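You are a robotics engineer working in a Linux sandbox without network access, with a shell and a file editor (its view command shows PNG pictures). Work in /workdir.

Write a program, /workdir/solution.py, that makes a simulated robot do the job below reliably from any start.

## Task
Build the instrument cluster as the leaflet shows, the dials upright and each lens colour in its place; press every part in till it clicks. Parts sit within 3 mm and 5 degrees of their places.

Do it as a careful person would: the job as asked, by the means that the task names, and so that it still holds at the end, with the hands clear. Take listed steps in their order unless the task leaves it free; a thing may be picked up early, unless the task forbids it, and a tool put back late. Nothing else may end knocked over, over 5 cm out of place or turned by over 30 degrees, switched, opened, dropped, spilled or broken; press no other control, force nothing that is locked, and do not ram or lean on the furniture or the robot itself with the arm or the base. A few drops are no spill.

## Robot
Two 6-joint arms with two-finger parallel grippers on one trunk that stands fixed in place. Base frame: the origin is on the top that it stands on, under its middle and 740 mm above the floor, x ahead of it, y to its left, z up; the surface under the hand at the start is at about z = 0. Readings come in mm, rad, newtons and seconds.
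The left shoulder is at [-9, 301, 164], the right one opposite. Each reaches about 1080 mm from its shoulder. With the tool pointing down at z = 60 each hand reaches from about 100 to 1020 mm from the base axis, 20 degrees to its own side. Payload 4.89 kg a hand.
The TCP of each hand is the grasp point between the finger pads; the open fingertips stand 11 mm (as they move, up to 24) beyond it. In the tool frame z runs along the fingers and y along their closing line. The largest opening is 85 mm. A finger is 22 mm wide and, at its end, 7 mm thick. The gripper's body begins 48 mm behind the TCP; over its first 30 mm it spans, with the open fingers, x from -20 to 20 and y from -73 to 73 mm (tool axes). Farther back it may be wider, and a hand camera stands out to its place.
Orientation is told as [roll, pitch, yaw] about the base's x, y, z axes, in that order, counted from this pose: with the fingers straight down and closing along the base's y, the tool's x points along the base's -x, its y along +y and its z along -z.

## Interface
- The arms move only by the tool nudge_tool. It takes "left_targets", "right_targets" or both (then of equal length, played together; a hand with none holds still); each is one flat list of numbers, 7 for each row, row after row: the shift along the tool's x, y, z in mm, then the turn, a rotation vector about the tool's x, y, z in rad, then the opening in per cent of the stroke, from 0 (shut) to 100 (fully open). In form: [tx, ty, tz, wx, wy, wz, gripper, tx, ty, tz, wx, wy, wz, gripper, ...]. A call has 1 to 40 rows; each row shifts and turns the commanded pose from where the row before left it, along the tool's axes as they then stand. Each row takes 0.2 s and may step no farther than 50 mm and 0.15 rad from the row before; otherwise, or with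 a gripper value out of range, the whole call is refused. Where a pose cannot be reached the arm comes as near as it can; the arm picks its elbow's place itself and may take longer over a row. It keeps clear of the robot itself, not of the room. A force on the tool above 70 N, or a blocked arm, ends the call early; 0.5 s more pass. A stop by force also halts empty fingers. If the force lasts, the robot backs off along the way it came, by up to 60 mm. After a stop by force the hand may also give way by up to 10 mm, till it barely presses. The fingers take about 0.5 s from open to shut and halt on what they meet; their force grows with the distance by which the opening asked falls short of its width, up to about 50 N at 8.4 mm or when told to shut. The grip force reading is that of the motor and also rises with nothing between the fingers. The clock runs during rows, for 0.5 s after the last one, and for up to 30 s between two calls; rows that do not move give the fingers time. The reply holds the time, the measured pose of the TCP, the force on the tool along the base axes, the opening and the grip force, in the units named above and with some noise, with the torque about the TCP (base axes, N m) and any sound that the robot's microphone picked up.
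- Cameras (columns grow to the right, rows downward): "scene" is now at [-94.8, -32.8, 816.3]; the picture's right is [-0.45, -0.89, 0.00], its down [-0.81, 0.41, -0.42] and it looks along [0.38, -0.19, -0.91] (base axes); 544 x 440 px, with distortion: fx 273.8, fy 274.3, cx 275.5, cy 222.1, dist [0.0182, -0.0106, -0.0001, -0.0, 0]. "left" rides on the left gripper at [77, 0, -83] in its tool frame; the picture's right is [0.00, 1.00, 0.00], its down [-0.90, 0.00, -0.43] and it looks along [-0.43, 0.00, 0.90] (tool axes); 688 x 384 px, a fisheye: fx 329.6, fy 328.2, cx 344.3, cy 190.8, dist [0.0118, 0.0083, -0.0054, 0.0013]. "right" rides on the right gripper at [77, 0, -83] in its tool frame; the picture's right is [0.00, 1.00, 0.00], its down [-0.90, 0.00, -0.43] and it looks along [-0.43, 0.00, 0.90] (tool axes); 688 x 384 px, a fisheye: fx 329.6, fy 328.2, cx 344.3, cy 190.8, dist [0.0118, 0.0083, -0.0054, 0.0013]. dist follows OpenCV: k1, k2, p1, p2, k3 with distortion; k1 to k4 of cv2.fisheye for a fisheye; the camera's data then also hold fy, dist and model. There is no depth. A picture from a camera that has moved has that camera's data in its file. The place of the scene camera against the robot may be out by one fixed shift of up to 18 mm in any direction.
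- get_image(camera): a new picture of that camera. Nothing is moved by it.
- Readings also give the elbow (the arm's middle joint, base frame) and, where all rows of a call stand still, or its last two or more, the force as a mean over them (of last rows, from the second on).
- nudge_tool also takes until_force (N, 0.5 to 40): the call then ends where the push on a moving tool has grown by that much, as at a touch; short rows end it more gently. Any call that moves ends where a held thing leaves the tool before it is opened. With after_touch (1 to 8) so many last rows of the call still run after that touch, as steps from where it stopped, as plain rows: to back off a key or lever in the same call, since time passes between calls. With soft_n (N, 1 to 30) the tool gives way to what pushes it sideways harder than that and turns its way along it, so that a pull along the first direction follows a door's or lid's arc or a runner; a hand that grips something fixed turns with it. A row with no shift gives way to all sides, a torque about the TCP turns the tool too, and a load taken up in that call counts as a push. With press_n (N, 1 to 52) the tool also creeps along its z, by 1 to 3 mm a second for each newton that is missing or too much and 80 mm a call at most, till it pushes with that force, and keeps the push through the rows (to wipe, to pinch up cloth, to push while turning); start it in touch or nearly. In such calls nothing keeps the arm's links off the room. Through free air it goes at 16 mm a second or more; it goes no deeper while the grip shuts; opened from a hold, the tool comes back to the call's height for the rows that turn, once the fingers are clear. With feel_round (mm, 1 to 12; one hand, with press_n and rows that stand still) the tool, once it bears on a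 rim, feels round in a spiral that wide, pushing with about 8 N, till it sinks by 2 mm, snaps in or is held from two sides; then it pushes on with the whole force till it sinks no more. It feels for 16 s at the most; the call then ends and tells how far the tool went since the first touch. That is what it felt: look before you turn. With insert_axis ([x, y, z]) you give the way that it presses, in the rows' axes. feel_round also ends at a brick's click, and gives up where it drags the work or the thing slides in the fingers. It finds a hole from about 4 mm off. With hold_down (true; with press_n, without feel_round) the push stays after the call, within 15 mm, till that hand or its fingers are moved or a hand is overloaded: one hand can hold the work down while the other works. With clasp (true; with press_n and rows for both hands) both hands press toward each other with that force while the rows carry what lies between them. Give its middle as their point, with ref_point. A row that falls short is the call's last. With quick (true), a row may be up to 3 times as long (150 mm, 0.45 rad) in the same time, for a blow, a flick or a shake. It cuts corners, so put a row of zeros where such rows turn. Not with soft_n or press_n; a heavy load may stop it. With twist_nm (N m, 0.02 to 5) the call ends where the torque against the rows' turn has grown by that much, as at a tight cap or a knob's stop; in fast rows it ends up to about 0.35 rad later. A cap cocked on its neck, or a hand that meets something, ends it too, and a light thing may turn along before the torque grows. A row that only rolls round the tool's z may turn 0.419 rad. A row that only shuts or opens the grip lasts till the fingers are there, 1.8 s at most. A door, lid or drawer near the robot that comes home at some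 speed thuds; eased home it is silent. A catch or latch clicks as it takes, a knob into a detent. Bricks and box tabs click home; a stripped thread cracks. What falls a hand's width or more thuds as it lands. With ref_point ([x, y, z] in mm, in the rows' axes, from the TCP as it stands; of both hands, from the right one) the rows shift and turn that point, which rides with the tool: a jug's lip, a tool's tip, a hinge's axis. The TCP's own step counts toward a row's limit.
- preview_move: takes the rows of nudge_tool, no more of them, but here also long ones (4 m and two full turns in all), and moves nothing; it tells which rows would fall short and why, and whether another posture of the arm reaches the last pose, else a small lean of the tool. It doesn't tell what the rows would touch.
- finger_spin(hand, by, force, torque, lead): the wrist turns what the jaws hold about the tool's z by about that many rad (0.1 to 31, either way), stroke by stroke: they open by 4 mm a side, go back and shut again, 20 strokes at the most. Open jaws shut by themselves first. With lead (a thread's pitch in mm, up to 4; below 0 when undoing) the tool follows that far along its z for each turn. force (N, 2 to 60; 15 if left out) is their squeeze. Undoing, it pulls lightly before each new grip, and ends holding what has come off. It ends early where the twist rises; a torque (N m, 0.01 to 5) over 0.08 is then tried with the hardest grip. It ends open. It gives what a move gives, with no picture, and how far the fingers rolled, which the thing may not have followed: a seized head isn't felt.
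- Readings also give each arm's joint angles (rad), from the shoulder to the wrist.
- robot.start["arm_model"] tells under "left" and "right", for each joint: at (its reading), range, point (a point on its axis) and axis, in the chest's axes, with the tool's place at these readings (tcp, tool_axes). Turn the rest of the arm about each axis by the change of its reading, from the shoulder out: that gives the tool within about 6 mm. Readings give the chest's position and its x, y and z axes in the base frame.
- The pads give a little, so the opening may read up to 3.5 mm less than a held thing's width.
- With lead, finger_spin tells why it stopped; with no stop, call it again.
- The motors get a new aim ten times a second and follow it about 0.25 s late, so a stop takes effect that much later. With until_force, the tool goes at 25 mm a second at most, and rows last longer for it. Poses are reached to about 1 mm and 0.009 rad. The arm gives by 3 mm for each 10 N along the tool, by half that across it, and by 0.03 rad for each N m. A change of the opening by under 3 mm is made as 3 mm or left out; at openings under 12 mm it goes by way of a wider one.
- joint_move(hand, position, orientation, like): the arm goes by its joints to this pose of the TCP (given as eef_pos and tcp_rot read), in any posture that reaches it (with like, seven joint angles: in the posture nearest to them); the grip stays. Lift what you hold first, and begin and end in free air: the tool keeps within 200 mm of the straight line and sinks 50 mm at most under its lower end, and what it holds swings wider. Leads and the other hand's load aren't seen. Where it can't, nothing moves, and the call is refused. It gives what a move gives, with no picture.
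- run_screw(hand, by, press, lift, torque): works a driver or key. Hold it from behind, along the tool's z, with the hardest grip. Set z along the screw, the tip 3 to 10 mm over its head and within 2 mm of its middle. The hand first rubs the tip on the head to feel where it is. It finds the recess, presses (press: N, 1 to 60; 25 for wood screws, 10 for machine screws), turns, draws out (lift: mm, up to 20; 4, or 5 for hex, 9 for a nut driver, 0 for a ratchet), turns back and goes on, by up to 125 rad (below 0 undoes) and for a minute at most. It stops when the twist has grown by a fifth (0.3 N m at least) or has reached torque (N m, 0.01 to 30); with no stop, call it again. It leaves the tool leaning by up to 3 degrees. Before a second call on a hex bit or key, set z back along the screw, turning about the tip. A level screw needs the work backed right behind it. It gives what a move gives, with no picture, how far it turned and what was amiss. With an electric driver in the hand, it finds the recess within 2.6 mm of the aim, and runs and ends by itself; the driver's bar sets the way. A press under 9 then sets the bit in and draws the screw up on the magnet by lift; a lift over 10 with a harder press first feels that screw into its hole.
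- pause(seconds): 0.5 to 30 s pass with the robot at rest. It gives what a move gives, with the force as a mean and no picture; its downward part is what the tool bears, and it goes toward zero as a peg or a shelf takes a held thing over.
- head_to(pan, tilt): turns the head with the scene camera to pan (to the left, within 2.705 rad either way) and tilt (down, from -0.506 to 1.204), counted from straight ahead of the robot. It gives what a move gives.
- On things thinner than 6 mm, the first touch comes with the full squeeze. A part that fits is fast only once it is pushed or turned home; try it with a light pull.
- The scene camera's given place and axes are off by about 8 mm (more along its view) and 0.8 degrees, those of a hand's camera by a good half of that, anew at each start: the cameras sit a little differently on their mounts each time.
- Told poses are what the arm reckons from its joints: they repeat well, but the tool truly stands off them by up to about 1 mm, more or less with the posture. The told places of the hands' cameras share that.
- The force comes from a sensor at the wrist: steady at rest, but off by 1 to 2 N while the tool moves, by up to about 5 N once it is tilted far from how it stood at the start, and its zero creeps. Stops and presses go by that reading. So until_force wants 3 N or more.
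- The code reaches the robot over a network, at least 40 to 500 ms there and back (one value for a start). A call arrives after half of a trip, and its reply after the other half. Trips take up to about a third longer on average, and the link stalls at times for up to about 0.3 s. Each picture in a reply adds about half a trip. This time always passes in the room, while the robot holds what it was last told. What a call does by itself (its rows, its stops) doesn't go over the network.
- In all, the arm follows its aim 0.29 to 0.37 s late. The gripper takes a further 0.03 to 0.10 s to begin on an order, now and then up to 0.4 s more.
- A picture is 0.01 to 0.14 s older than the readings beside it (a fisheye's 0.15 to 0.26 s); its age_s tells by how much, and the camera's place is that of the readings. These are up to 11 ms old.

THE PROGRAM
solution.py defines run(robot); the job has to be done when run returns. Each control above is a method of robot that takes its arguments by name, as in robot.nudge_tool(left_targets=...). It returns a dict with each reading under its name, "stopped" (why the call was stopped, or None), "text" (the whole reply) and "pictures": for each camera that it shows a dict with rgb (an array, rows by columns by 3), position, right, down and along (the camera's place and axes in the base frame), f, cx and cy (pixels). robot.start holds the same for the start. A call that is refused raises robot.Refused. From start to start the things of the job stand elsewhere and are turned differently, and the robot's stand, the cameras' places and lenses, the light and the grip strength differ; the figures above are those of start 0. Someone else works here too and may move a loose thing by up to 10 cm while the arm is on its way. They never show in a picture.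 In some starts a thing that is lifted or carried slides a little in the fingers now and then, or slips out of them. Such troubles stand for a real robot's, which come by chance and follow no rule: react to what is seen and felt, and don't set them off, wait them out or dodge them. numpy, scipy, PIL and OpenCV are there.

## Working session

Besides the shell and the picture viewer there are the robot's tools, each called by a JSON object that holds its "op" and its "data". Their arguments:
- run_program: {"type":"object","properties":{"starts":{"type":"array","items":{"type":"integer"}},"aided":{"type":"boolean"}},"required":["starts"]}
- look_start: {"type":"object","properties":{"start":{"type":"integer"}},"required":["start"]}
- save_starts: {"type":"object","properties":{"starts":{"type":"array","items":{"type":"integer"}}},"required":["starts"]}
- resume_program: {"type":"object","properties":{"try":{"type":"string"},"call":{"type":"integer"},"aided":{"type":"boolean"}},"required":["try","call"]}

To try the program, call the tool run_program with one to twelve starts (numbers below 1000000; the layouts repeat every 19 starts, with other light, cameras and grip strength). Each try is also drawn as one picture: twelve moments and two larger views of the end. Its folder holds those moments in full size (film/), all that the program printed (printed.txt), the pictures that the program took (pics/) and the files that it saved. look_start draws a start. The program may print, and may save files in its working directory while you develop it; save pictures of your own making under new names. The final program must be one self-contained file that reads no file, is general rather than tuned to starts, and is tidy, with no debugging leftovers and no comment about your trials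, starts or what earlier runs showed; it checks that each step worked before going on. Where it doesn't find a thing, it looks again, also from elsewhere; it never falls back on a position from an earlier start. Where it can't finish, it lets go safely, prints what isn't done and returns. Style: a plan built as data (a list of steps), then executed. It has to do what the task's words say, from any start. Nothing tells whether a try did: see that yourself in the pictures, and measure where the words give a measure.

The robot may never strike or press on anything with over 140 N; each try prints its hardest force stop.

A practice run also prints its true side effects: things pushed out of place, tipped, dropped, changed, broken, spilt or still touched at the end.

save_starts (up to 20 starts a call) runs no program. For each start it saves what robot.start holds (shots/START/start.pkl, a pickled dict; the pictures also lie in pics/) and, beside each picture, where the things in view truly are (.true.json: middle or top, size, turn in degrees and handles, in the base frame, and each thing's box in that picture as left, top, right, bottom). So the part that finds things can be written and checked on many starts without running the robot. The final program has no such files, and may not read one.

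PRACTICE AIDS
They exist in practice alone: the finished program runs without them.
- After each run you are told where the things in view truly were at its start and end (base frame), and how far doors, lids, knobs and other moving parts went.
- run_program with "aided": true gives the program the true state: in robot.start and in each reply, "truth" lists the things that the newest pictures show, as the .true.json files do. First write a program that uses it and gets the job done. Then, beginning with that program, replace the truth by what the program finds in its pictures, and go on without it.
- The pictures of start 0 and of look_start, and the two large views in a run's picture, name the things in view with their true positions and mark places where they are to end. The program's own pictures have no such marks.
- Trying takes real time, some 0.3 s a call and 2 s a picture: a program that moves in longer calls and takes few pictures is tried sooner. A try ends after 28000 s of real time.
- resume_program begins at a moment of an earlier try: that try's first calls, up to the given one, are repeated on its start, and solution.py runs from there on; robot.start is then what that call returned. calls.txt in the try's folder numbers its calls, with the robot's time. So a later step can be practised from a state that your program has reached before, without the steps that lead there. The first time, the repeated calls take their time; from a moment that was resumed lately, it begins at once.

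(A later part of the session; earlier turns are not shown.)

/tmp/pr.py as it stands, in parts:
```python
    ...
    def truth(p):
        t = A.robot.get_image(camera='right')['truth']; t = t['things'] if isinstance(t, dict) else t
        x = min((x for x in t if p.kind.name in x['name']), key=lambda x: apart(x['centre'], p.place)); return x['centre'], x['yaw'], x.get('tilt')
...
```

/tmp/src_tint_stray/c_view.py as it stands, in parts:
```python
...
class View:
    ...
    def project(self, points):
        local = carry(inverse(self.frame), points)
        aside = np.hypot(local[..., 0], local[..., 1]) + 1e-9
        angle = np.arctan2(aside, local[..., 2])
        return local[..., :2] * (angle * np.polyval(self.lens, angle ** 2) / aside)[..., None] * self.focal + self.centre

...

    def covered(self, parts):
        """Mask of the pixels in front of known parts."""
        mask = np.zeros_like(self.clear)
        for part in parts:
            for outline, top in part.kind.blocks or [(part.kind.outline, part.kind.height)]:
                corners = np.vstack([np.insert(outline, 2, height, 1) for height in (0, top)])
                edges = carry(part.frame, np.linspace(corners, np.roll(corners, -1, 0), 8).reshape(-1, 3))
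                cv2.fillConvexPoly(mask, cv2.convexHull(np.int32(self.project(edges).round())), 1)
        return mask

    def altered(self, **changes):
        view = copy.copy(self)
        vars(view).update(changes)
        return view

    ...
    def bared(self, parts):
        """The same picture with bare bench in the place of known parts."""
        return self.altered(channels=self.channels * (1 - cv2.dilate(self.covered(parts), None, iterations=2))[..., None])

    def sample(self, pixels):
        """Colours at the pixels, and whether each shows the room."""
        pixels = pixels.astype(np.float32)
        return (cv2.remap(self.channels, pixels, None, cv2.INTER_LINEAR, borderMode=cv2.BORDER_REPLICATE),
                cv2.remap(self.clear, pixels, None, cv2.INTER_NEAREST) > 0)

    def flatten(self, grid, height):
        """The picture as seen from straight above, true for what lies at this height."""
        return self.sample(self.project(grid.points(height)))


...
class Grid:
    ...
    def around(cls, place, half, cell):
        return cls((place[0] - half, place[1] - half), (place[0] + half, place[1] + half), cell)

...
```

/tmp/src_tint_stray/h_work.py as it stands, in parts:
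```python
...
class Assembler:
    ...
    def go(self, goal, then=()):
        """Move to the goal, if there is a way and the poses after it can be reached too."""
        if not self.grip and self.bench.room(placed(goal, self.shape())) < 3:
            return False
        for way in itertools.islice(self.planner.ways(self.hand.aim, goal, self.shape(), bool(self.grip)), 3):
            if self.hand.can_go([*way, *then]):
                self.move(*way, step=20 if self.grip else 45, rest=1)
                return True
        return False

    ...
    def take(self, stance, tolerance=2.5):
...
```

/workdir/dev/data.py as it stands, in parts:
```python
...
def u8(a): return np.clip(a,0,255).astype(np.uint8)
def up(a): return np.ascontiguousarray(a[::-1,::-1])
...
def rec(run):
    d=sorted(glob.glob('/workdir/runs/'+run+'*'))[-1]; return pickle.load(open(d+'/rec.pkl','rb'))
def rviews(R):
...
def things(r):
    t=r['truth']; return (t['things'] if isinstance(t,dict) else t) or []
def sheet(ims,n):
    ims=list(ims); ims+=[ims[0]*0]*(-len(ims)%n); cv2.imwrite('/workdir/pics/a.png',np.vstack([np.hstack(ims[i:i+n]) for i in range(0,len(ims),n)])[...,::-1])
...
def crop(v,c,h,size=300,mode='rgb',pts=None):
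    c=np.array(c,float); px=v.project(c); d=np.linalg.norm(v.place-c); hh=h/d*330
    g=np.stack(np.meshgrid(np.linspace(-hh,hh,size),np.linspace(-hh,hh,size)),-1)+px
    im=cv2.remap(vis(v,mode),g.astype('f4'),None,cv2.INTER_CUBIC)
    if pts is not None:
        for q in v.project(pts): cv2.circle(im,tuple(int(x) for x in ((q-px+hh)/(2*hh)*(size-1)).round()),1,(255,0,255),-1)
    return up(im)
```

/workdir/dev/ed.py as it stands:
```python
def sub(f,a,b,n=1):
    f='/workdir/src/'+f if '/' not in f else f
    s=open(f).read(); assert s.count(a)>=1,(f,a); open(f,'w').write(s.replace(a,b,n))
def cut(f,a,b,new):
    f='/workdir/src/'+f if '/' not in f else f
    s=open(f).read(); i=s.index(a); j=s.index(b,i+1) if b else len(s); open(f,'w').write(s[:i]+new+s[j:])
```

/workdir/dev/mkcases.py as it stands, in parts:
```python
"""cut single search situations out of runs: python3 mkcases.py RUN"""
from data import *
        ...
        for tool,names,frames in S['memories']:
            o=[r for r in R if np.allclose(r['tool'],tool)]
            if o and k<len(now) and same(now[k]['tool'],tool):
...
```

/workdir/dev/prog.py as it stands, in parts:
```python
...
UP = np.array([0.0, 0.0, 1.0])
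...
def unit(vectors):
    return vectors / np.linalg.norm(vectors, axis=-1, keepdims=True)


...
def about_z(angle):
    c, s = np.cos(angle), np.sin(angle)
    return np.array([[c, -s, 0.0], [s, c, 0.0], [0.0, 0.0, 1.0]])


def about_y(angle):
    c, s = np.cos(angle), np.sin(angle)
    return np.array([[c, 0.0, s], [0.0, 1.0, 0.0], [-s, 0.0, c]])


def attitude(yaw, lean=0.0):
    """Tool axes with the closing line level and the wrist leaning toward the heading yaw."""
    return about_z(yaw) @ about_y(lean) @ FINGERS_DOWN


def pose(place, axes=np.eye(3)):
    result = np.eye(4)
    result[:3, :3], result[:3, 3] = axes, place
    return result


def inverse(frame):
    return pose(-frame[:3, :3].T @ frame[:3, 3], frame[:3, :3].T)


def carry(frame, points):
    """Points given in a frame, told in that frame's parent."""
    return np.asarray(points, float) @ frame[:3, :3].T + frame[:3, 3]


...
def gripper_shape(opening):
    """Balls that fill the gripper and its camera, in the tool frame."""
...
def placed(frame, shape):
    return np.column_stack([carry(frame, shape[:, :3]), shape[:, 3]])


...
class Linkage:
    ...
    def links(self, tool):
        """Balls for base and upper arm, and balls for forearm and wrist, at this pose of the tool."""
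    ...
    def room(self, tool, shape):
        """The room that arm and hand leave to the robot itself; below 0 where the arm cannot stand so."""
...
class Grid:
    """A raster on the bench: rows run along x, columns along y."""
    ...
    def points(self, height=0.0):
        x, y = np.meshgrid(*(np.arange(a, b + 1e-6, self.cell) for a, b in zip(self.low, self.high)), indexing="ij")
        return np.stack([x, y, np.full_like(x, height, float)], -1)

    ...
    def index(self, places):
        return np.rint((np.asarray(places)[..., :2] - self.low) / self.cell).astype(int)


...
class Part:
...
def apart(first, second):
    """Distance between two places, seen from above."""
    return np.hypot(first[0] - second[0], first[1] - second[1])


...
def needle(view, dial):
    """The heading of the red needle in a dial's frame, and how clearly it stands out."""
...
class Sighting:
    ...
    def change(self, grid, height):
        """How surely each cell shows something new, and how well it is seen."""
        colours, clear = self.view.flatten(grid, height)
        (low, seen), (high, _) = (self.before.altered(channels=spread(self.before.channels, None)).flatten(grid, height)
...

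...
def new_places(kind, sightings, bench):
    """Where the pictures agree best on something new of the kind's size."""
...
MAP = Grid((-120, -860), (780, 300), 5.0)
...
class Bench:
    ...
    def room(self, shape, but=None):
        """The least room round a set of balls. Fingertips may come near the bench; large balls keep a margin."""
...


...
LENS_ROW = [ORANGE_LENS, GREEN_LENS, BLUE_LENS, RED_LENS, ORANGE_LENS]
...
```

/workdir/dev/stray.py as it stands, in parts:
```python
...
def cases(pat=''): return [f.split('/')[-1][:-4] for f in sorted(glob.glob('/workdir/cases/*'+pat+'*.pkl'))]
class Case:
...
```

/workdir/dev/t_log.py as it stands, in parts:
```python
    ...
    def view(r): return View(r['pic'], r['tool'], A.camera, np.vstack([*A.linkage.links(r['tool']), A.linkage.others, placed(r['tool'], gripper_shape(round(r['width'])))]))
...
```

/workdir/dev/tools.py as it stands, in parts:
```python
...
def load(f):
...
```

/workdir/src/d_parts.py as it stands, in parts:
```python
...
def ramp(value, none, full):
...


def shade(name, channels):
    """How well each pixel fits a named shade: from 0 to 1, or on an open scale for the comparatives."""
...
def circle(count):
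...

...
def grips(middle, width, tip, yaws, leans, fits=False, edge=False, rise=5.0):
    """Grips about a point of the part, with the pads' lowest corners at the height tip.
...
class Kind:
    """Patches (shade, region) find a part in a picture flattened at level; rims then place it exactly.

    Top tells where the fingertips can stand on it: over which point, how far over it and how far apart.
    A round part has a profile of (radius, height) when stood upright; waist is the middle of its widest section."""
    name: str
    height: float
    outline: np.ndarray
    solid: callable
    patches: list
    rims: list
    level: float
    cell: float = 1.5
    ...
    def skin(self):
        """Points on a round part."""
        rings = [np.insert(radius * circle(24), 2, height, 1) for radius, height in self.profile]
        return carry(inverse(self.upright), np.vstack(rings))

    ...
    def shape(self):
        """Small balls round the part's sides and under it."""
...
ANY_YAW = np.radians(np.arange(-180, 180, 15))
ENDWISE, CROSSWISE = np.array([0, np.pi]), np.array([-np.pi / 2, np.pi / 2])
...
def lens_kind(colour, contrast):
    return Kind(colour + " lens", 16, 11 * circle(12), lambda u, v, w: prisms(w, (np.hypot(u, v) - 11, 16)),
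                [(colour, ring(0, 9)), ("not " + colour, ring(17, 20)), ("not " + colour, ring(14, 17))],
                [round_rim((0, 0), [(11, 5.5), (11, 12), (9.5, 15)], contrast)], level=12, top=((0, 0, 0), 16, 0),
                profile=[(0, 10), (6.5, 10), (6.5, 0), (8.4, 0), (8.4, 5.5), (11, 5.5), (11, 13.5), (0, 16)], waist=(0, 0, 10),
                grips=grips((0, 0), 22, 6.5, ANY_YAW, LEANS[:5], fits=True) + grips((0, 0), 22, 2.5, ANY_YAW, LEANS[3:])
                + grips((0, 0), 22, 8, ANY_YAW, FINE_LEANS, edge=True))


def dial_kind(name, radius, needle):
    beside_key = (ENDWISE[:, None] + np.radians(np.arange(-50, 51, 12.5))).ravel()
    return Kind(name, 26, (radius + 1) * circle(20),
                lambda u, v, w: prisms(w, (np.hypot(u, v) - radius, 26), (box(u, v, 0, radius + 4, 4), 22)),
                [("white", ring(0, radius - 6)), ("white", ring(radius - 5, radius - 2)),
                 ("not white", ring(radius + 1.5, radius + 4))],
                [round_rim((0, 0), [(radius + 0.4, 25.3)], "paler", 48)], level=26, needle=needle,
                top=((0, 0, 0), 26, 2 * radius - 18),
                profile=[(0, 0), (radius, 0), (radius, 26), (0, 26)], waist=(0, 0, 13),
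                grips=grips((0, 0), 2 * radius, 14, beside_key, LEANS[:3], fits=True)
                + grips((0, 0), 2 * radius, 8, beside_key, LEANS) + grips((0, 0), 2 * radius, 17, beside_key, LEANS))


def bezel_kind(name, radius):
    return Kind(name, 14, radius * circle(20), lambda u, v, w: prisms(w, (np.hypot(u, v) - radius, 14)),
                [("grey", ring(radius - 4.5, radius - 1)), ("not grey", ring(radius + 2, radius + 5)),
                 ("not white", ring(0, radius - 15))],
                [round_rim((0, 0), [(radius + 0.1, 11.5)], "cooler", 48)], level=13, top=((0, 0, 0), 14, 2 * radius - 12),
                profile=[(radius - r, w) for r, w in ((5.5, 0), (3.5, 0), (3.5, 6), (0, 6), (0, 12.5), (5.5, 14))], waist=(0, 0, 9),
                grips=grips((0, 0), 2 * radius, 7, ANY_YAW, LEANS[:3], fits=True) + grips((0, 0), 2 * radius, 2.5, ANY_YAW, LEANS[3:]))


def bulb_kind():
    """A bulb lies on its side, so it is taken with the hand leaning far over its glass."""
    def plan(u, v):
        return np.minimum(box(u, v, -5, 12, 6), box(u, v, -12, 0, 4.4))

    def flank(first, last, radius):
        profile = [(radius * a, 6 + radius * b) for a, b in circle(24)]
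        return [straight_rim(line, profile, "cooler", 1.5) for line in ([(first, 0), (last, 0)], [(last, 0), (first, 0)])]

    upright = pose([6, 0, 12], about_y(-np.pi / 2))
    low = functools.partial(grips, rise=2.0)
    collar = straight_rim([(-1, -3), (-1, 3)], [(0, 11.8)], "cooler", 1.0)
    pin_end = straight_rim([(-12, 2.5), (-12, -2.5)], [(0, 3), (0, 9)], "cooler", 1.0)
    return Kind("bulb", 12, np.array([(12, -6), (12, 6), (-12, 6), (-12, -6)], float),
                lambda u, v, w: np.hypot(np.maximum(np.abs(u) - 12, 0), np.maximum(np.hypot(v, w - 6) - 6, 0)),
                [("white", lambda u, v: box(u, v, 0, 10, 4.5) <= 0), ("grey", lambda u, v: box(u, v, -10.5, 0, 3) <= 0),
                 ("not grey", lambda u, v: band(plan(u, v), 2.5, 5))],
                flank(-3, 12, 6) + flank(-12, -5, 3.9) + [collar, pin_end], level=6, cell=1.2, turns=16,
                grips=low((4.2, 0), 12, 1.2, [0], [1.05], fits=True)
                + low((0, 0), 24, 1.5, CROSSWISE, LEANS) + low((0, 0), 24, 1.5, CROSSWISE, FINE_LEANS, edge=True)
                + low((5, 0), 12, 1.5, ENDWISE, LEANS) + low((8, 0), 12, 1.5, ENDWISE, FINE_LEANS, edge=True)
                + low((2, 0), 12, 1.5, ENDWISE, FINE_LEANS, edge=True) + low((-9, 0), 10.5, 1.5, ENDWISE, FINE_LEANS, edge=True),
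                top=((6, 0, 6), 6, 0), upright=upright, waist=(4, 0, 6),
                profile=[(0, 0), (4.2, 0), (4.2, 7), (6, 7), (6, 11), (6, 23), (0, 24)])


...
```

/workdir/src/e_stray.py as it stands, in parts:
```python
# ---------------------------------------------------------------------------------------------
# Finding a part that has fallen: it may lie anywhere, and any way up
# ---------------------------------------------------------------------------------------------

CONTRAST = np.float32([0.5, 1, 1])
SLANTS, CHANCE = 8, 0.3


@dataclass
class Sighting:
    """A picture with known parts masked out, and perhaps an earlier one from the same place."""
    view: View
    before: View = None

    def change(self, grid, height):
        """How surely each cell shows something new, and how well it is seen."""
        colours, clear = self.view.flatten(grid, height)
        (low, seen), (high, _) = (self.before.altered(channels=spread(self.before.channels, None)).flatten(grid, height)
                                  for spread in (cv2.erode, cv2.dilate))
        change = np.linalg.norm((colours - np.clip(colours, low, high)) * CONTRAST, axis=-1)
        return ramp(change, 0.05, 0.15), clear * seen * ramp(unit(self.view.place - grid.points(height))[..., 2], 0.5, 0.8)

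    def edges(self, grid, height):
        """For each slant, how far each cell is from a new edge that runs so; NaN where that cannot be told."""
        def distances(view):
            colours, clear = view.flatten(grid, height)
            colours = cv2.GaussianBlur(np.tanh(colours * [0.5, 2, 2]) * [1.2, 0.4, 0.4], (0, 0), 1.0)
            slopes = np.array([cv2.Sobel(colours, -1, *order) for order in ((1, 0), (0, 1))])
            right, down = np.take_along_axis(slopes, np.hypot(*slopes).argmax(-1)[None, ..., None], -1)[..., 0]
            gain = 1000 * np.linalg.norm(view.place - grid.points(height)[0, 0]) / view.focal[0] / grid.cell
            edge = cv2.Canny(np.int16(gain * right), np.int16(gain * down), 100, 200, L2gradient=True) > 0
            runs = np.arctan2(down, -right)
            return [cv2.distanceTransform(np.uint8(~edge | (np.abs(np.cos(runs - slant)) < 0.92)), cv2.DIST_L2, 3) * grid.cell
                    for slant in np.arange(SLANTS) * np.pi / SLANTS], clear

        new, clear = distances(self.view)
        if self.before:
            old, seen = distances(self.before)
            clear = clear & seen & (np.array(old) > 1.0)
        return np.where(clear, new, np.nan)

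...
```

View /workdir/pics/a.png

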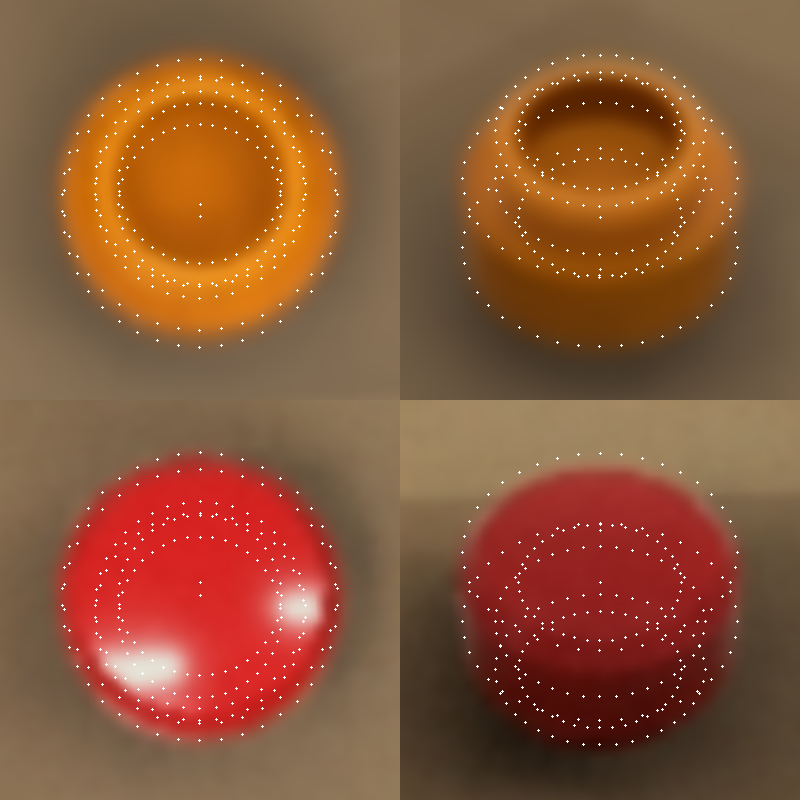

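```bash
cd /workdir/dev; cat > v.py <<'P'
from stray import *
ims=[]
for n in ['21_02','21_10','25_08','20_01','25_00','21_04']:
    c=Case('037_'+n); pl=new_places(c.kind,c.sightings,c.bench); print(n,[(int(p[0]),int(p[1]),int(p[2]),round(float(p[3]),2)) for p in pl[:6]])
    grid=Grid((-60,-820),(620,240),3.0/1.4); ch,w=np.moveaxis([s.change(grid,c.at[2]) for s in c.sightings],1,0); a=(ch*w).sum(0)/(w.sum(0)+.5)
    ims.append(up(u8(np.dstack([a*255,a*255,np.maximum(a*255,90*(w.sum(0)<.5))]))))
sheet(ims,2)
P
python3 v.py
```

```text
21_02 [(438, -100, 14, 0.73), (564, -301, 50, 0.44), (564, -406, 38, 0.37), (555, -196, 62, 0.35), (618, -385, 14, 0.3), (519, -106, 14, 0.24)]
21_10 [(306, -259, 45, 0.69), (342, -217, 45, 0.63), (519, -94, 9, 0.57), (555, -286, 57, 0.51), (561, -190, 57, 0.49), (561, -214, 57, 0.47)]
25_08 [(252, -274, 9, 0.81), (168, -562, 45, 0.37), (129, -91, 9, 0.37), (459, -349, 9, 0.24), (237, -634, 45, 0.21), (141, -499, 9, 0.18)]
20_01 [(309, -445, 14, 0.22), (225, -373, 14, 0.15), (339, -256, 38, 0.09), (135, -160, 14, 0.08), (225, -145, 26, 0.06), (360, -178, 14, 0.05)]
25_00 [(315, -340, 19, 0.31), (279, -211, 7, 0.18), (201, -337, 7, 0.15), (240, -175, 7, 0.1), (150, -310, 7, 0.09), (255, -508, 7, 0.09)]
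21_04 [(354, -217, 44, 0.46), (564, -286, 56, 0.36), (555, -193, 56, 0.35), (561, -412, 56, 0.26), (522, -82, 8, 0.26), (618, -388, 20, 0.2)]
```

View /workdir/pics/a.png

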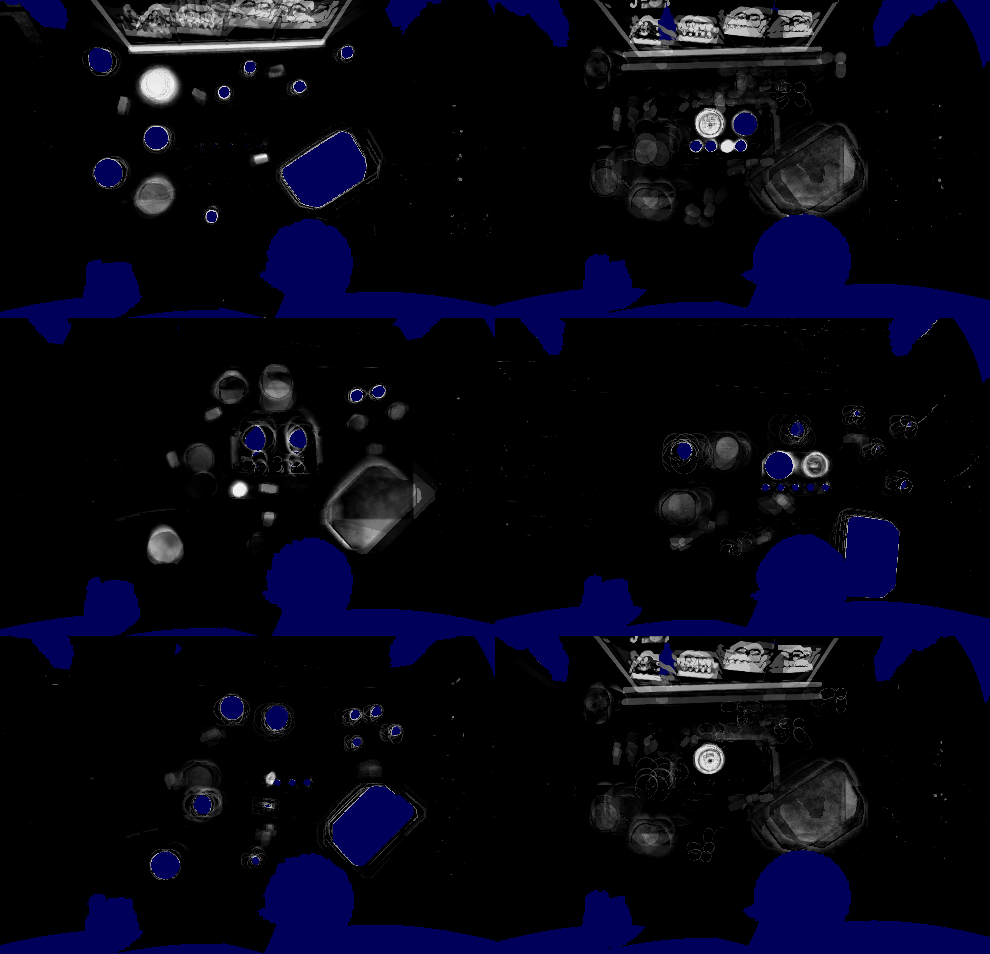

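```bash
cd /workdir/dev; cat > v.py <<'P'
from data import *
for d in sorted(glob.glob('/workdir/runs/03[03]_*'))+['/workdir/runs/037_start21','/workdir/runs/037_start26']:
    R=pickle.load(open(d+'/rec.pkl','rb')); L=[(r['n'],t['centre'][:2],r['tool']) for r in R for t in things(r) if t['name']=='leaflet']
    mv=[(b[0],np.subtract(b[1],a[1]),b[2][:3,3].round(),b[2][:3,2].round(2)) for a,b in zip(L,L[1:]) if np.abs(np.subtract(a[1],b[1])).max()>1]
    print(d[-11:],L[0][1],mv[:3])
P
python3 v.py | sed 's/array//g; s/  */ /g'
```

```text
030_start72 [618.0, -289.0] []
030_start73 [623.0, -254.0] []
030_start74 [616.0, -207.0] []
030_start75 [626.0, -323.0] []
030_start76 [572.0, -141.0] []
030_start77 [565.0, -422.0] [(596, ([ -8., 607.]), ([503., 30., 230.]), ([-0.25, 0. , -0.97])), (616, ([ 8., -607.]), ([ 324., -430., 230.]), ([-0.25, 0. , -0.97]))]
030_start78 [616.0, -243.0] []
030_start79 [615.0, -270.0] []
030_start80 [609.0, -251.0] []
33_start100 [606.0, -258.0] []
033_start82 [609.0, -383.0] []
033_start83 [608.0, -210.0] []
033_start84 [599.0, -245.0] []
033_start85 [625.0, -283.0] []
033_start89 [612.0, -237.0] []
033_start90 [568.0, -220.0] []
033_start96 [565.0, -422.0] []
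037_start21 [616.0, -243.0] [(472, ([12., 0.]), ([ 420., -220., 96.]), ([-0.78, -0. , -0.62]))]
037_start26 [608.0, -210.0] [(911, ([15., -2.]), ([ 417., -224., 96.]), ([-0.78, 0. , -0.62]))]
```

```bash
cd /workdir/dev; cat > v.py <<'P'
from stray import *
c=Case('037_21_01'); S=pickle.load(open('/workdir/cases/037_21_01.pkl','rb'))
print([t for p in S['pairs'][:2] for t in things(p['before']) if t['name']=='leaflet'][0])
i=MAP.index([0,-243])[1]; xs=MAP.points()[:,0,0]; print([(int(x),int(h)) for x,h in zip(xs,c.bench.heights[:,i]) if x>520][::4])
T=pose([420,-220,96],attitude(0,.9)); print(c.bench.room(LK.links(T)[1]), c.bench.room(placed(T,gripper_shape(85))))
P
python3 v.py
```

```text
{'name': 'leaflet', 'centre': [616.0, -243.0, 133.0], 'size': [420.0, 193.0, 265.0], 'yaw': -88.0, 'tilt': 0, 'foot_top_z': [0.0, 265.0]}
[(525, 18), (545, 50), (565, 72), (585, 104), (605, 136), (625, 168), (645, 200), (665, 232), (685, 264), (705, 290), (725, 290), (745, 290), (765, 290)]
-7.1294343446497805 40.934335582031196
```

```bash
cd /workdir/dev; python3 - <<'P'
from ed import *
f='mkcases.py'; f='/workdir/dev/'+f
sub(f,"seen=[]\n","seen=[]\n    if len(sys.argv)>2: R0=rec(sys.argv[2]); ST={**ST,**pickle.load(open(glob.glob('/workdir/runs/'+sys.argv[2]+'*')[0]+'/states.pkl','rb'))}\n    else: R0=[]\n")
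sub(f,"o=[r for r in R if np","o=[r for r in R0+R if np")
f='d_parts.py'
sub(f,"A round part has a profile of (radius, height) when stood upright; waist is the middle of its widest section.",
 "A round part, stood upright, has a profile of (radius, height, how clearly that edge shows within the outline);\n    waist is the middle of its widest section.")
sub(f,"profile=[(0, 10), (6.5, 10), (6.5, 0), (8.4, 0), (8.4, 5.5), (11, 5.5), (11, 13.5), (0, 16)], waist=(0, 0, 10),",
 "profile=[(0, 5.5, 0), (6.6, 5.5, 0.2), (6.6, 0, 1), (8.2, 0, 0.2), (8.2, 5.5, 0.1), (11, 5.5, 0.2), (11, 13, 0.2), (0, 16, 0)],\n                waist=(0, 0, 10),")
sub(f,"profile=[(0, 0), (radius, 0), (radius, 26), (0, 26)]","profile=[(0, 0, 0), (radius, 0, 1), (radius, 26, 1), (0, 26, 0)]")
sub(f,"profile=[(radius - r, w) for r, w in ((5.5, 0)","profile=[(radius - r, w, 1) for r, w in ((5.5, 0)")
sub(f,"profile=[(0, 0), (4.2, 0), (4.2, 7), (6, 7), (6, 11), (6, 23), (0, 24)])","profile=[(0, 0, 0), (4.2, 0, 0.3), (4.2, 7, 0.2), (6, 7, 0.3), (6, 11, 0.4), (6, 23, 0.2), (0, 24, 0)])")
sub(f,"for radius, height in self.profile]","for radius, height, _ in self.profile]")
cut('c_view.py',"    def covered(self, parts):","        mask =",'''    def covered(self, parts):
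        """Mask of the pixels that show known parts."""
''')
sub('c_view.py',"        return mask\n","        return cv2.dilate(mask, None)\n")
sub('c_view.py',"(1 - cv2.dilate(self.covered(parts), None, iterations=2))","(1 - cv2.dilate(self.covered(parts), None))")
open('/workdir/src/e_stray.py','w').write('''# ---------------------------------------------------------------------------------------------
# Finding a part that has fallen: it may lie anywhere, and any way up
# ---------------------------------------------------------------------------------------------

SLANTS, CHANCE = np.arange(8) * np.pi / 8, 0.3


@dataclass
class Sighting:
    """A picture with known parts masked out, and perhaps an earlier one from the same place."""
    view: View
    before: View = None

    def change(self, grid, height):
        """How surely each cell shows something new, and how well it is seen."""
        colours, clear = self.view.flatten(grid, height)
        (low, seen), (high, _) = (self.before.altered(channels=spread(self.before.channels, None)).flatten(grid, height)
                                  for spread in (cv2.erode, cv2.dilate))
        change = np.linalg.norm((colours - np.clip(colours, low, high)) * [0.5, 1, 1], axis=-1)
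        steepness = unit(self.view.place - grid.points(height))[..., 2]
        return ramp(change, 0.05, 0.15) * shade("not bench", colours), clear * seen * ramp(steepness, 0.5, 0.8)

    def edges(self, grid, place):
        """For each slant and cell: above 0 on a new edge that runs so, below 0 off it, and 0 where that cannot be told."""
        def strengths(view):
            colours, clear = view.flatten(grid, place[2])
            colours = cv2.GaussianBlur(np.tanh(colours * np.float32([0.5, 1, 1])) * np.float32([2, 1, 1]), (0, 0), 1.0)
            pixel = np.linalg.norm(view.place - place) / view.focal[0] / grid.cell
            along_x, along_y = np.gradient(colours * np.float32(pixel), axis=(0, 1))
            slopes = np.array([np.linalg.norm(along_y * np.cos(slant) - along_x * np.sin(slant), axis=-1) for slant in SLANTS], np.float32)
            crest = ndimage.maximum_filter(slopes.max(0), 2 * round(2 * pixel) + 1) + 1e-9
            return np.maximum(slopes - 0.5 * np.roll(slopes, 4, 0), 0) ** 2 / crest / (crest + 0.02), clear

        new, telling = strengths(self.view)
        if self.before:
            old, seen = strengths(self.before)
            telling = telling * seen * ramp(old, 0.5, 0.15)
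        return (new - CHANCE) * telling


def new_places(kind, sightings, bench):
    """Where the pictures agree best on something new of the kind's size; clearest first."""
    grid, strengths = Grid((-60, -820), (620, 240), 3.0), []
    heights = bench.floor + kind.height / 2 + np.arange(0, 50, 12)
    for height in heights:
        changes, weights = np.moveaxis([sighting.change(grid, height) for sighting in sightings], 1, 0)
        agreement = (changes * weights).sum(0) / (weights.sum(0) + 0.5)
        strengths.append(ndimage.gaussian_filter(agreement ** 2, 0.6 * kind.radius / grid.cell))
    strength, level = np.max(strengths, 0), np.argmax(strengths, 0)
    peaks = np.argwhere((strength > 0.03) & (strength == ndimage.maximum_filter(strength, 11)))
    places = [np.r_[grid.place(peak), heights[level[peak]], strength[peak]] for peak in sorted(map(tuple, peaks), key=lambda peak: -strength[peak])]
    return [place for place in places if bench.heights[tuple(MAP.index(place))] < 65]


@functools.lru_cache(None)
def round_contours(kind, slope):
    """Points, tangents and weights of the edges that an upright round part shows to an eye that leans toward x."""
    edges, (across, aside, toward) = [], about_y(slope).T
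    for (radius, low, weight), (next_radius, high, _) in zip(kind.profile, kind.profile[1:]):
        edges += [(x * radius, y * radius, low, -y, x, 0, weight) for x, y in circle(24) if radius]
        if radius == next_radius and high > low:
            heights = np.linspace(low, high, int(6 * (high - low) / radius) + 3)[1:-1]
            edges += [(0, side * radius, height, 0, 0, 1, weight) for side in (-1, 1) for height in heights]
    points, tangents, weights = np.split(np.array(edges), [3, 6], 1)
    picture, section = np.column_stack([across, aside]), np.float32(kind.profile)[:, :2].copy()
    outline = cv2.convexHull(np.float32(points @ picture))
    outer = [cv2.pointPolygonTest(outline, tuple(point), True) < 0.6 for point in points @ picture]
    seen = [all(cv2.pointPolygonTest(section, (np.hypot(x, y), z), True) < 0.3 for x, y, z in ray)
            for ray in points[:, None] + np.arange(1.0, 2 * kind.radius, 1.5)[:, None] * toward]
    weights = np.where(outer, 1, weights[:, 0]) * np.linalg.norm(tangents @ picture, axis=1)
    return points[seen], tangents[seen], weights[seen]


def turned_over(kind, tilt):
    """The part's frame when it is turned about its y, told from the lowest level under its middle."""
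    axes = about_y(tilt)
    return pose([-kind.height / 2 * axes[0, 2], 0, -(kind.skin @ axes[2]).min()], axes) if tilt else np.eye(4)


def toppled(kind, tilt):
    """The kind of thing that a part is while it lies tilted."""
    if not tilt:
        return kind
    own = turned_over(kind, tilt)
    skin, waist, half = carry(own, kind.skin), carry(own, kind.waist), kind.height / 2

    def solid(u, v, w):
        u, v, w = carry(inverse(own), np.column_stack([u, v, w])).T
        return kind.solid(u, v, half + np.abs(w - half))

    holds = [grip for aside, depth, lean in itertools.product((-3, 0, 3), (4, 9), (0, 0.3, -0.3, 0.55, -0.55, 0.8, 1.05))
             for grip in grips((waist[0] + aside, 0), np.ptp(skin[:, 1]), max(waist[2] - depth, 1.5), ENDWISE, [lean], lean > 1)]
    return Kind(kind.name, skin[:, 2].max(), cv2.convexHull(np.float32(skin[:, :2]))[:, 0], solid, [], [], 0, grips=holds)


@dataclass
class Stray:
    """A part's middle and axes, and how well the pictures bear that out."""
    kind: Kind
    middle: np.ndarray
    axes: np.ndarray
    score: float = 0.0

    @property
    def frame(self):
        return pose(self.middle - self.kind.height / 2 * self.axes[:, 2], self.axes)

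    @property
    def axis(self):
        """Of a round part, toward the end that belongs on top; of the cover, its x."""
        return self.axes @ self.kind.upright[2, :3] if self.kind.profile else self.axes[:, 0]

    @property
    def tilt(self):
        """Its turn about its y from how it should lie; a little counts as none."""
        tilt = np.arccos(np.clip(self.axis[2], -1, 1)) - np.arccos(self.kind.upright[2, 2])
        return tilt if self.kind.profile and abs(tilt) > 0.25 else 0.0

    def contours(self, eye):
        """Points, tangents and weights of the edges that it shows to an eye."""
        frame = self.frame @ inverse(self.kind.upright)
        eye = carry(inverse(frame), eye)
        if self.kind.profile:
            frame = frame @ pose(0, about_z(np.arctan2(eye[1], eye[0])))
            points, tangents, weights = round_contours(self.kind, round(np.arccos(unit(eye)[2]), 1))
        else:
            points = np.vstack([rim.outline(eye) for rim in self.kind.rims])
            tangents, weights = np.vstack([rim.normals for rim in self.kind.rims]) @ [[0, 1, 0], [-1, 0, 0]], np.ones(len(points))
        return carry(frame, points), tangents @ frame[:3, :3].T, weights

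    def telltale(self, views):
        """Above 0 if a dial's needle or a lens's dark mouth shows at the end where it should, below 0 if it is missing."""
        def mouth(view):
            rim, hollow = (view.sample(view.project(carry(self.frame, radius * circle(36) @ np.eye(2, 3)))[None])[0][0, :, 0]
                           for radius in (7.4, 5.0))
            return np.median(rim - hollow)

        facing = [(view, unit(view.place - self.middle) @ self.axis) for view in views]
        signs = ([needle(view, self)[1] / 0.04 for view, cosine in facing if cosine > 0.5] if self.kind.needle else
                 [mouth(view) / 0.08 for view, cosine in facing if cosine < -0.5])
        return np.median(signs) - 1 if signs else 0.0

    def parts(self):
        """The stray as a part in a level frame; in several, if its heading makes no difference."""
        kind, own, yaw = toppled(self.kind, self.tilt), turned_over(self.kind, self.tilt), np.arctan2(self.axis[1], self.axis[0])
        if self.kind.needle and not self.tilt:
            yaw = np.arctan2(self.axes[1, 0], self.axes[0, 0])
        place = self.middle - carry(own, self.kind.height / 2 * UP)[2] * UP
        return [Part(kind, pose(place, about_z(yaw + turn)), 1.0) for turn in (ANY_YAW[12:] if self.tilt and abs(self.axis[2]) > 0.97 else [0])]


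def fit_stray(kind, place, sightings):
    """Try a part every way up round a place, ever more finely, until its edges lie on the new ones in the pictures."""
    grid = Grid.around(place, 2 * kind.radius + 35, max(0.5, kind.radius / 70))
    sightings = [sighting for sighting in sightings if unit(sighting.view.place - place)[2] > 0.6
                 and sighting.view.flatten(Grid.around(place, kind.radius, 4.0), place[2])[1].mean() > 0.4]
    sightings = sorted(sightings, key=lambda sighting: np.linalg.norm(sighting.view.place - place))[:10]
    if len(sightings) < 2:
        return None
    edges = np.array([sighting.edges(grid, place) for sighting in sightings], np.float32)
    strides = [edges.shape[3], 1]

    def moved(stray, turn, shifts, fits):
        """The stray turned so, and shifted to where it fits best."""
        stray, totals, count = replace(stray, axes=stray.axes @ Rotation.from_rotvec(turn).as_matrix()), 0.0, 0.0
        for sighting, fit in zip(sightings, fits):
            eye = sighting.view.place
            points, tangents, weights = stray.contours(eye)
            here, ahead, middles, middle = (eye[:2] + (p - eye)[..., :2] * (place[2] - eye[2]) / (p - eye)[..., 2:]
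                                            for p in (points, points + 0.1 * tangents, stray.middle + shifts, stray.middle))
            slants = np.rint(np.arctan2(*(ahead - here).T[::-1]) / SLANTS[1]).astype(int) % len(SLANTS)
            cells = (slants * fit[0].size + grid.index(here) @ strides)[:, None] + np.rint((middles - middle) / grid.cell).astype(int) @ strides
            totals, count = totals + np.float32(weights) @ fit.take(cells, mode="clip"), count + weights.sum()
        return replace(stray, middle=stray.middle + shifts[totals.argmax()], score=totals.max() / np.sqrt(count))

    attitudes = [about_z(yaw) @ about_y(tilt) @ kind.upright[:3, :3] for tilt in np.radians(range(0, 181, 18) if kind.profile else [0])
                 for yaw in np.linspace(0, 2 * np.pi, int(1 + 19 * np.sin(tilt)) if kind.profile else 72, endpoint=False)]
    nudges = np.array(list(itertools.product((-1, 0, 1), (-1, 0, 1), (0,) if kind.profile else (-1, 0, 1)))) @ kind.upright[:3, :3]
    best, coarse, nudges = [Stray(kind, place, axes) for axes in attitudes], min(kind.radius / 8, 4.0), nudges * min(1, 30 / kind.radius)
    for step, reach, turns, keep in ((coarse, 6, np.zeros((1, 3)), 16), (coarse / 2, 2, 0.15 * nudges, 8),
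                                     (0.7, 2, 0.08 * nudges, 4), (0.5, 2, 0.04 * nudges, 1)):
        slack = 2 * round(0.6 * step / grid.cell - 0.2) + 1
        fits, shifts = ndimage.maximum_filter(edges, (1, 1, slack, slack)), step * np.mgrid[(slice(-reach, reach + 1),) * 3].reshape(3, -1).T
        rated = sorted((moved(stray, turn, shifts, fits) for stray in best for turn in turns), key=lambda stray: -stray.score)
        best = []
        for stray in rated:
            if len(best) < keep and all(stray.axis @ other.axis < 0.9 for other in best):
                best.append(stray)
    stray, views = best[0], [sighting.view for sighting in sightings]
    if kind.needle or kind in LENS_ROW:
        stray = max(stray, replace(stray, axes=stray.axes @ about_y(np.pi)), key=lambda either: either.telltale(views))
    if kind.needle:
        stray.axes = stray.axes @ about_z(max((needle(view, stray) for view in views), key=lambda found: found[1])[0] - kind.needle)
    return stray


''')
sub('h_work.py',"        if not self.grip and self.bench.room(placed(goal, self.shape())) < 3:\n","        if self.bench.room(self.linkage.links(goal)[1]) < 3 or not self.grip and self.bench.room(placed(goal, self.shape())) < 3:\n")
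P
./build.sh; python3 mkcases.py 035 033_start85
cat > s1.py <<'P'
from stray import *
names=[n for p in (sys.argv[1:] or ['']) for n in cases(p)]; ims=[]
for n in names:
    c=Case(n); pl=new_places(c.kind,c.sightings,c.bench); t1=time.time()
    k=min(range(len(pl)),key=lambda i:apart(pl[i],c.at)) if pl else None
    s=pl and fit_stray(c.kind,pl[k][:3],c.sightings+c.near); t2=time.time()
    o=[fit_stray(c.kind,p[:3],c.sightings) for i,p in enumerate(pl[:2])] if 'FALSE' in os.environ else []
    print(n[2:],c.kind.name[:8],'r%s'%k,' '.join('%.2f'%p[3] for p in pl[:3]),s and '%s t%d/%d sc%.1f tell%.1f'%((s.middle-c.at).round().astype(int),np.degrees(np.arccos(s.axis[2])) if c.kind.profile else np.degrees(np.arctan2(*s.axis[1::-1])),c.truth.get('tilt'),s.score,s.telltale(c.close)),['%.1f'%x.score for x in o if x],'%.0fs'%(t2-t1),flush=True)
    if s:
        for v in (c.close+[x.view for x in c.sightings])[:2]: ims.append(crop(v,c.at,c.kind.radius*1.7,160,pts=s.contours(v.place)[0]))
sheet(ims,8)
P
export FALSE=1; (python3 s1.py 035 037_20 > /tmp/o1 2>&1 &  python3 s1.py 037_21 037_25 037_26 > /tmp/o2 2>&1; wait); cat /tmp/o1 /tmp/o2 | sed "s/  */ /g; s/'//g"
```

```text
1730 solution.py
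035_85_00 small bezel 9 5 [164.0, -189.0, 7.0] -72.0 180 [0.0, 14.0] housing [ 338. -255.]
5_85_00 small be r0 0.28 0.12 0.08 [ 0 0 -3] t2/180 sc2.3 tell0.0 [2.4, -0.0] 2s
7_20_00 speedome r0 0.62 [-3 1 1] t2/0 sc1.2 tell5.2 [3.0] 2s
7_20_01 fuel gau r0 0.12 0.10 [-1 0 0] t0/0 sc1.2 tell7.1 [1.3, -0.4] 2s
7_20_07 cover r0 0.37 [ 0 0 -3] t-5/3 sc0.8 tell0.0 [3.0] 3s
7_20_12 large be r2 0.75 0.69 0.49 [2 1 3] t171/3 sc0.6 tell0.0 [-3.1, -1.3] 2s
7_20_13 large be r0 0.78 0.41 0.33 [-54 -56 -26] t70/12 sc-2.4 tell0.0 [-2.4, 0.7] 3s
7_20_18 small be r4 0.75 0.74 0.47 [0 0 5] t9/0 sc1.8 tell0.0 [-2.2, 0.3] 2s
7_20_23 red lens r3 0.91 0.91 0.88 [0 1 0] t2/0 sc5.2 tell0.0 [-2.2, -3.1] 1s
7_20_24 orange l r5 0.86 0.85 0.71 [ 3 -3 -33] t85/0 sc-1.5 tell0.0 [-2.8, -2.1] 1s
7_20_25 orange l r6 0.90 0.89 0.89 [-1 1 0] t62/62 sc2.8 tell0.0 [-1.8, -1.9] 2s
7_20_26 orange l r8 0.90 0.89 0.89 [0 1 0] t5/0 sc5.1 tell0.0 [-1.9, -2.0] 1s
7_20_27 blue len r5 0.90 0.90 0.89 [1 1 0] t2/0 sc4.6 tell0.0 [-1.5, -1.6] 1s
7_20_28 blue len r5 0.91 0.87 0.81 [0 1 0] t3/0 sc4.4 tell0.0 [-3.4, -1.9] 3s
7_20_29 orange l r9 0.88 0.87 0.86 [0 0 1] t6/0 sc3.9 tell0.0 [-2.5, -2.9] 1s
7_20_30 orange l r3 0.89 0.88 0.86 [ 1 0 -1] t175/180 sc4.6 tell3.3 [-0.4, -2.8] 2s
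7_20_31 orange l r4 0.85 0.84 0.80 [ 0 0 -1] t177/180 sc4.9 tell0.8 [-1.5, -2.7] 2s
7_21_00 bulb r0 0.36 0.05 [-1 0 1] t87/90 sc2.3 tell0.0 [2.7, 0.8] 2s
7_21_01 speedome r0 0.19 0.04 [-1 0 0] t0/0 sc1.9 tell4.7 [2.0, -1.9] 2s
7_21_02 speedome r0 0.64 0.43 0.35 [-1 2 0] t2/0 sc3.2 tell5.9 [2.7, 0.1] 2s
7_21_03 fuel gau r0 0.64 0.47 0.41 [-1 1 1] t2/0 sc4.0 tell3.9 [2.9, 0.0] 2s
7_21_04 large be r0 0.45 0.35 0.33 [0 0 2] t4/0 sc2.4 tell0.0 [2.4, 0.2] 1s
7_21_10 blue len r0 0.69 0.63 0.51 [0 0 2] t143/143 sc2.3 tell4.4 [1.7, -0.2] 2s
7_21_11 blue len r0 0.72 0.64 0.51 [0 1 1] t94/90 sc3.0 tell5.9 [3.7, -0.2] 1s
7_25_00 bulb r0 0.29 [-6 1 4] t34/90 sc-2.3 tell0.0 [-1.8] 1s
7_25_04 speedome r0 0.57 0.12 [-1 -2 1] t177/0 sc3.3 tell0.0 [2.7, -2.0] 2s
7_25_05 speedome r0 0.67 0.12 [-1 -2 1] t2/0 sc3.6 tell5.1 [3.8, -2.0] 2s
7_25_06 fuel gau r0 0.34 0.21 0.20 [-2 1 2] t144/36 sc2.4 tell0.0 [2.1, 1.2] 2s
7_25_07 fuel gau r0 0.56 0.19 0.17 [-2 1 1] t2/0 sc3.1 tell4.1 [3.0, -0.9] 2s
7_25_08 orange l r0 0.65 0.17 0.11 [-1 0 0] t173/180 sc4.6 tell2.2 [4.1, 0.1] 2s
7_25_09 orange l r0 0.74 0.15 0.14 [-1 1 -1] t177/180 sc5.4 tell2.5 [4.2, -0.1] 1s
7_25_10 orange l r0 0.69 0.16 0.13 [-1 1 -1] t177/180 sc5.5 tell3.2 [4.4, -0.2] 2s
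7_25_11 orange l r0 0.66 0.15 0.13 [-1 0 -1] t176/180 sc5.3 tell2.5 [3.8, -0.2] 1s
7_26_00 bulb r0 0.29 [-1 0 2] t110/90 sc-0.1 tell-3.2 [0.6] 2s
7_26_01 bulb r0 0.22 0.03 0.03 [ 0 0 -1] t176/180 sc-0.1 tell-1.3 [-0.1, 0.3] 4s
7_26_02 speedome r0 0.20 0.05 [-2 -1 -1] t5/8 sc0.6 tell7.1 [1.5, -2.8] 2s
7_26_03 speedome r2 0.39 0.33 0.32 [ 0 0 -2] t90/90 sc2.7 tell0.0 [-0.1, 0.6] 2s
```

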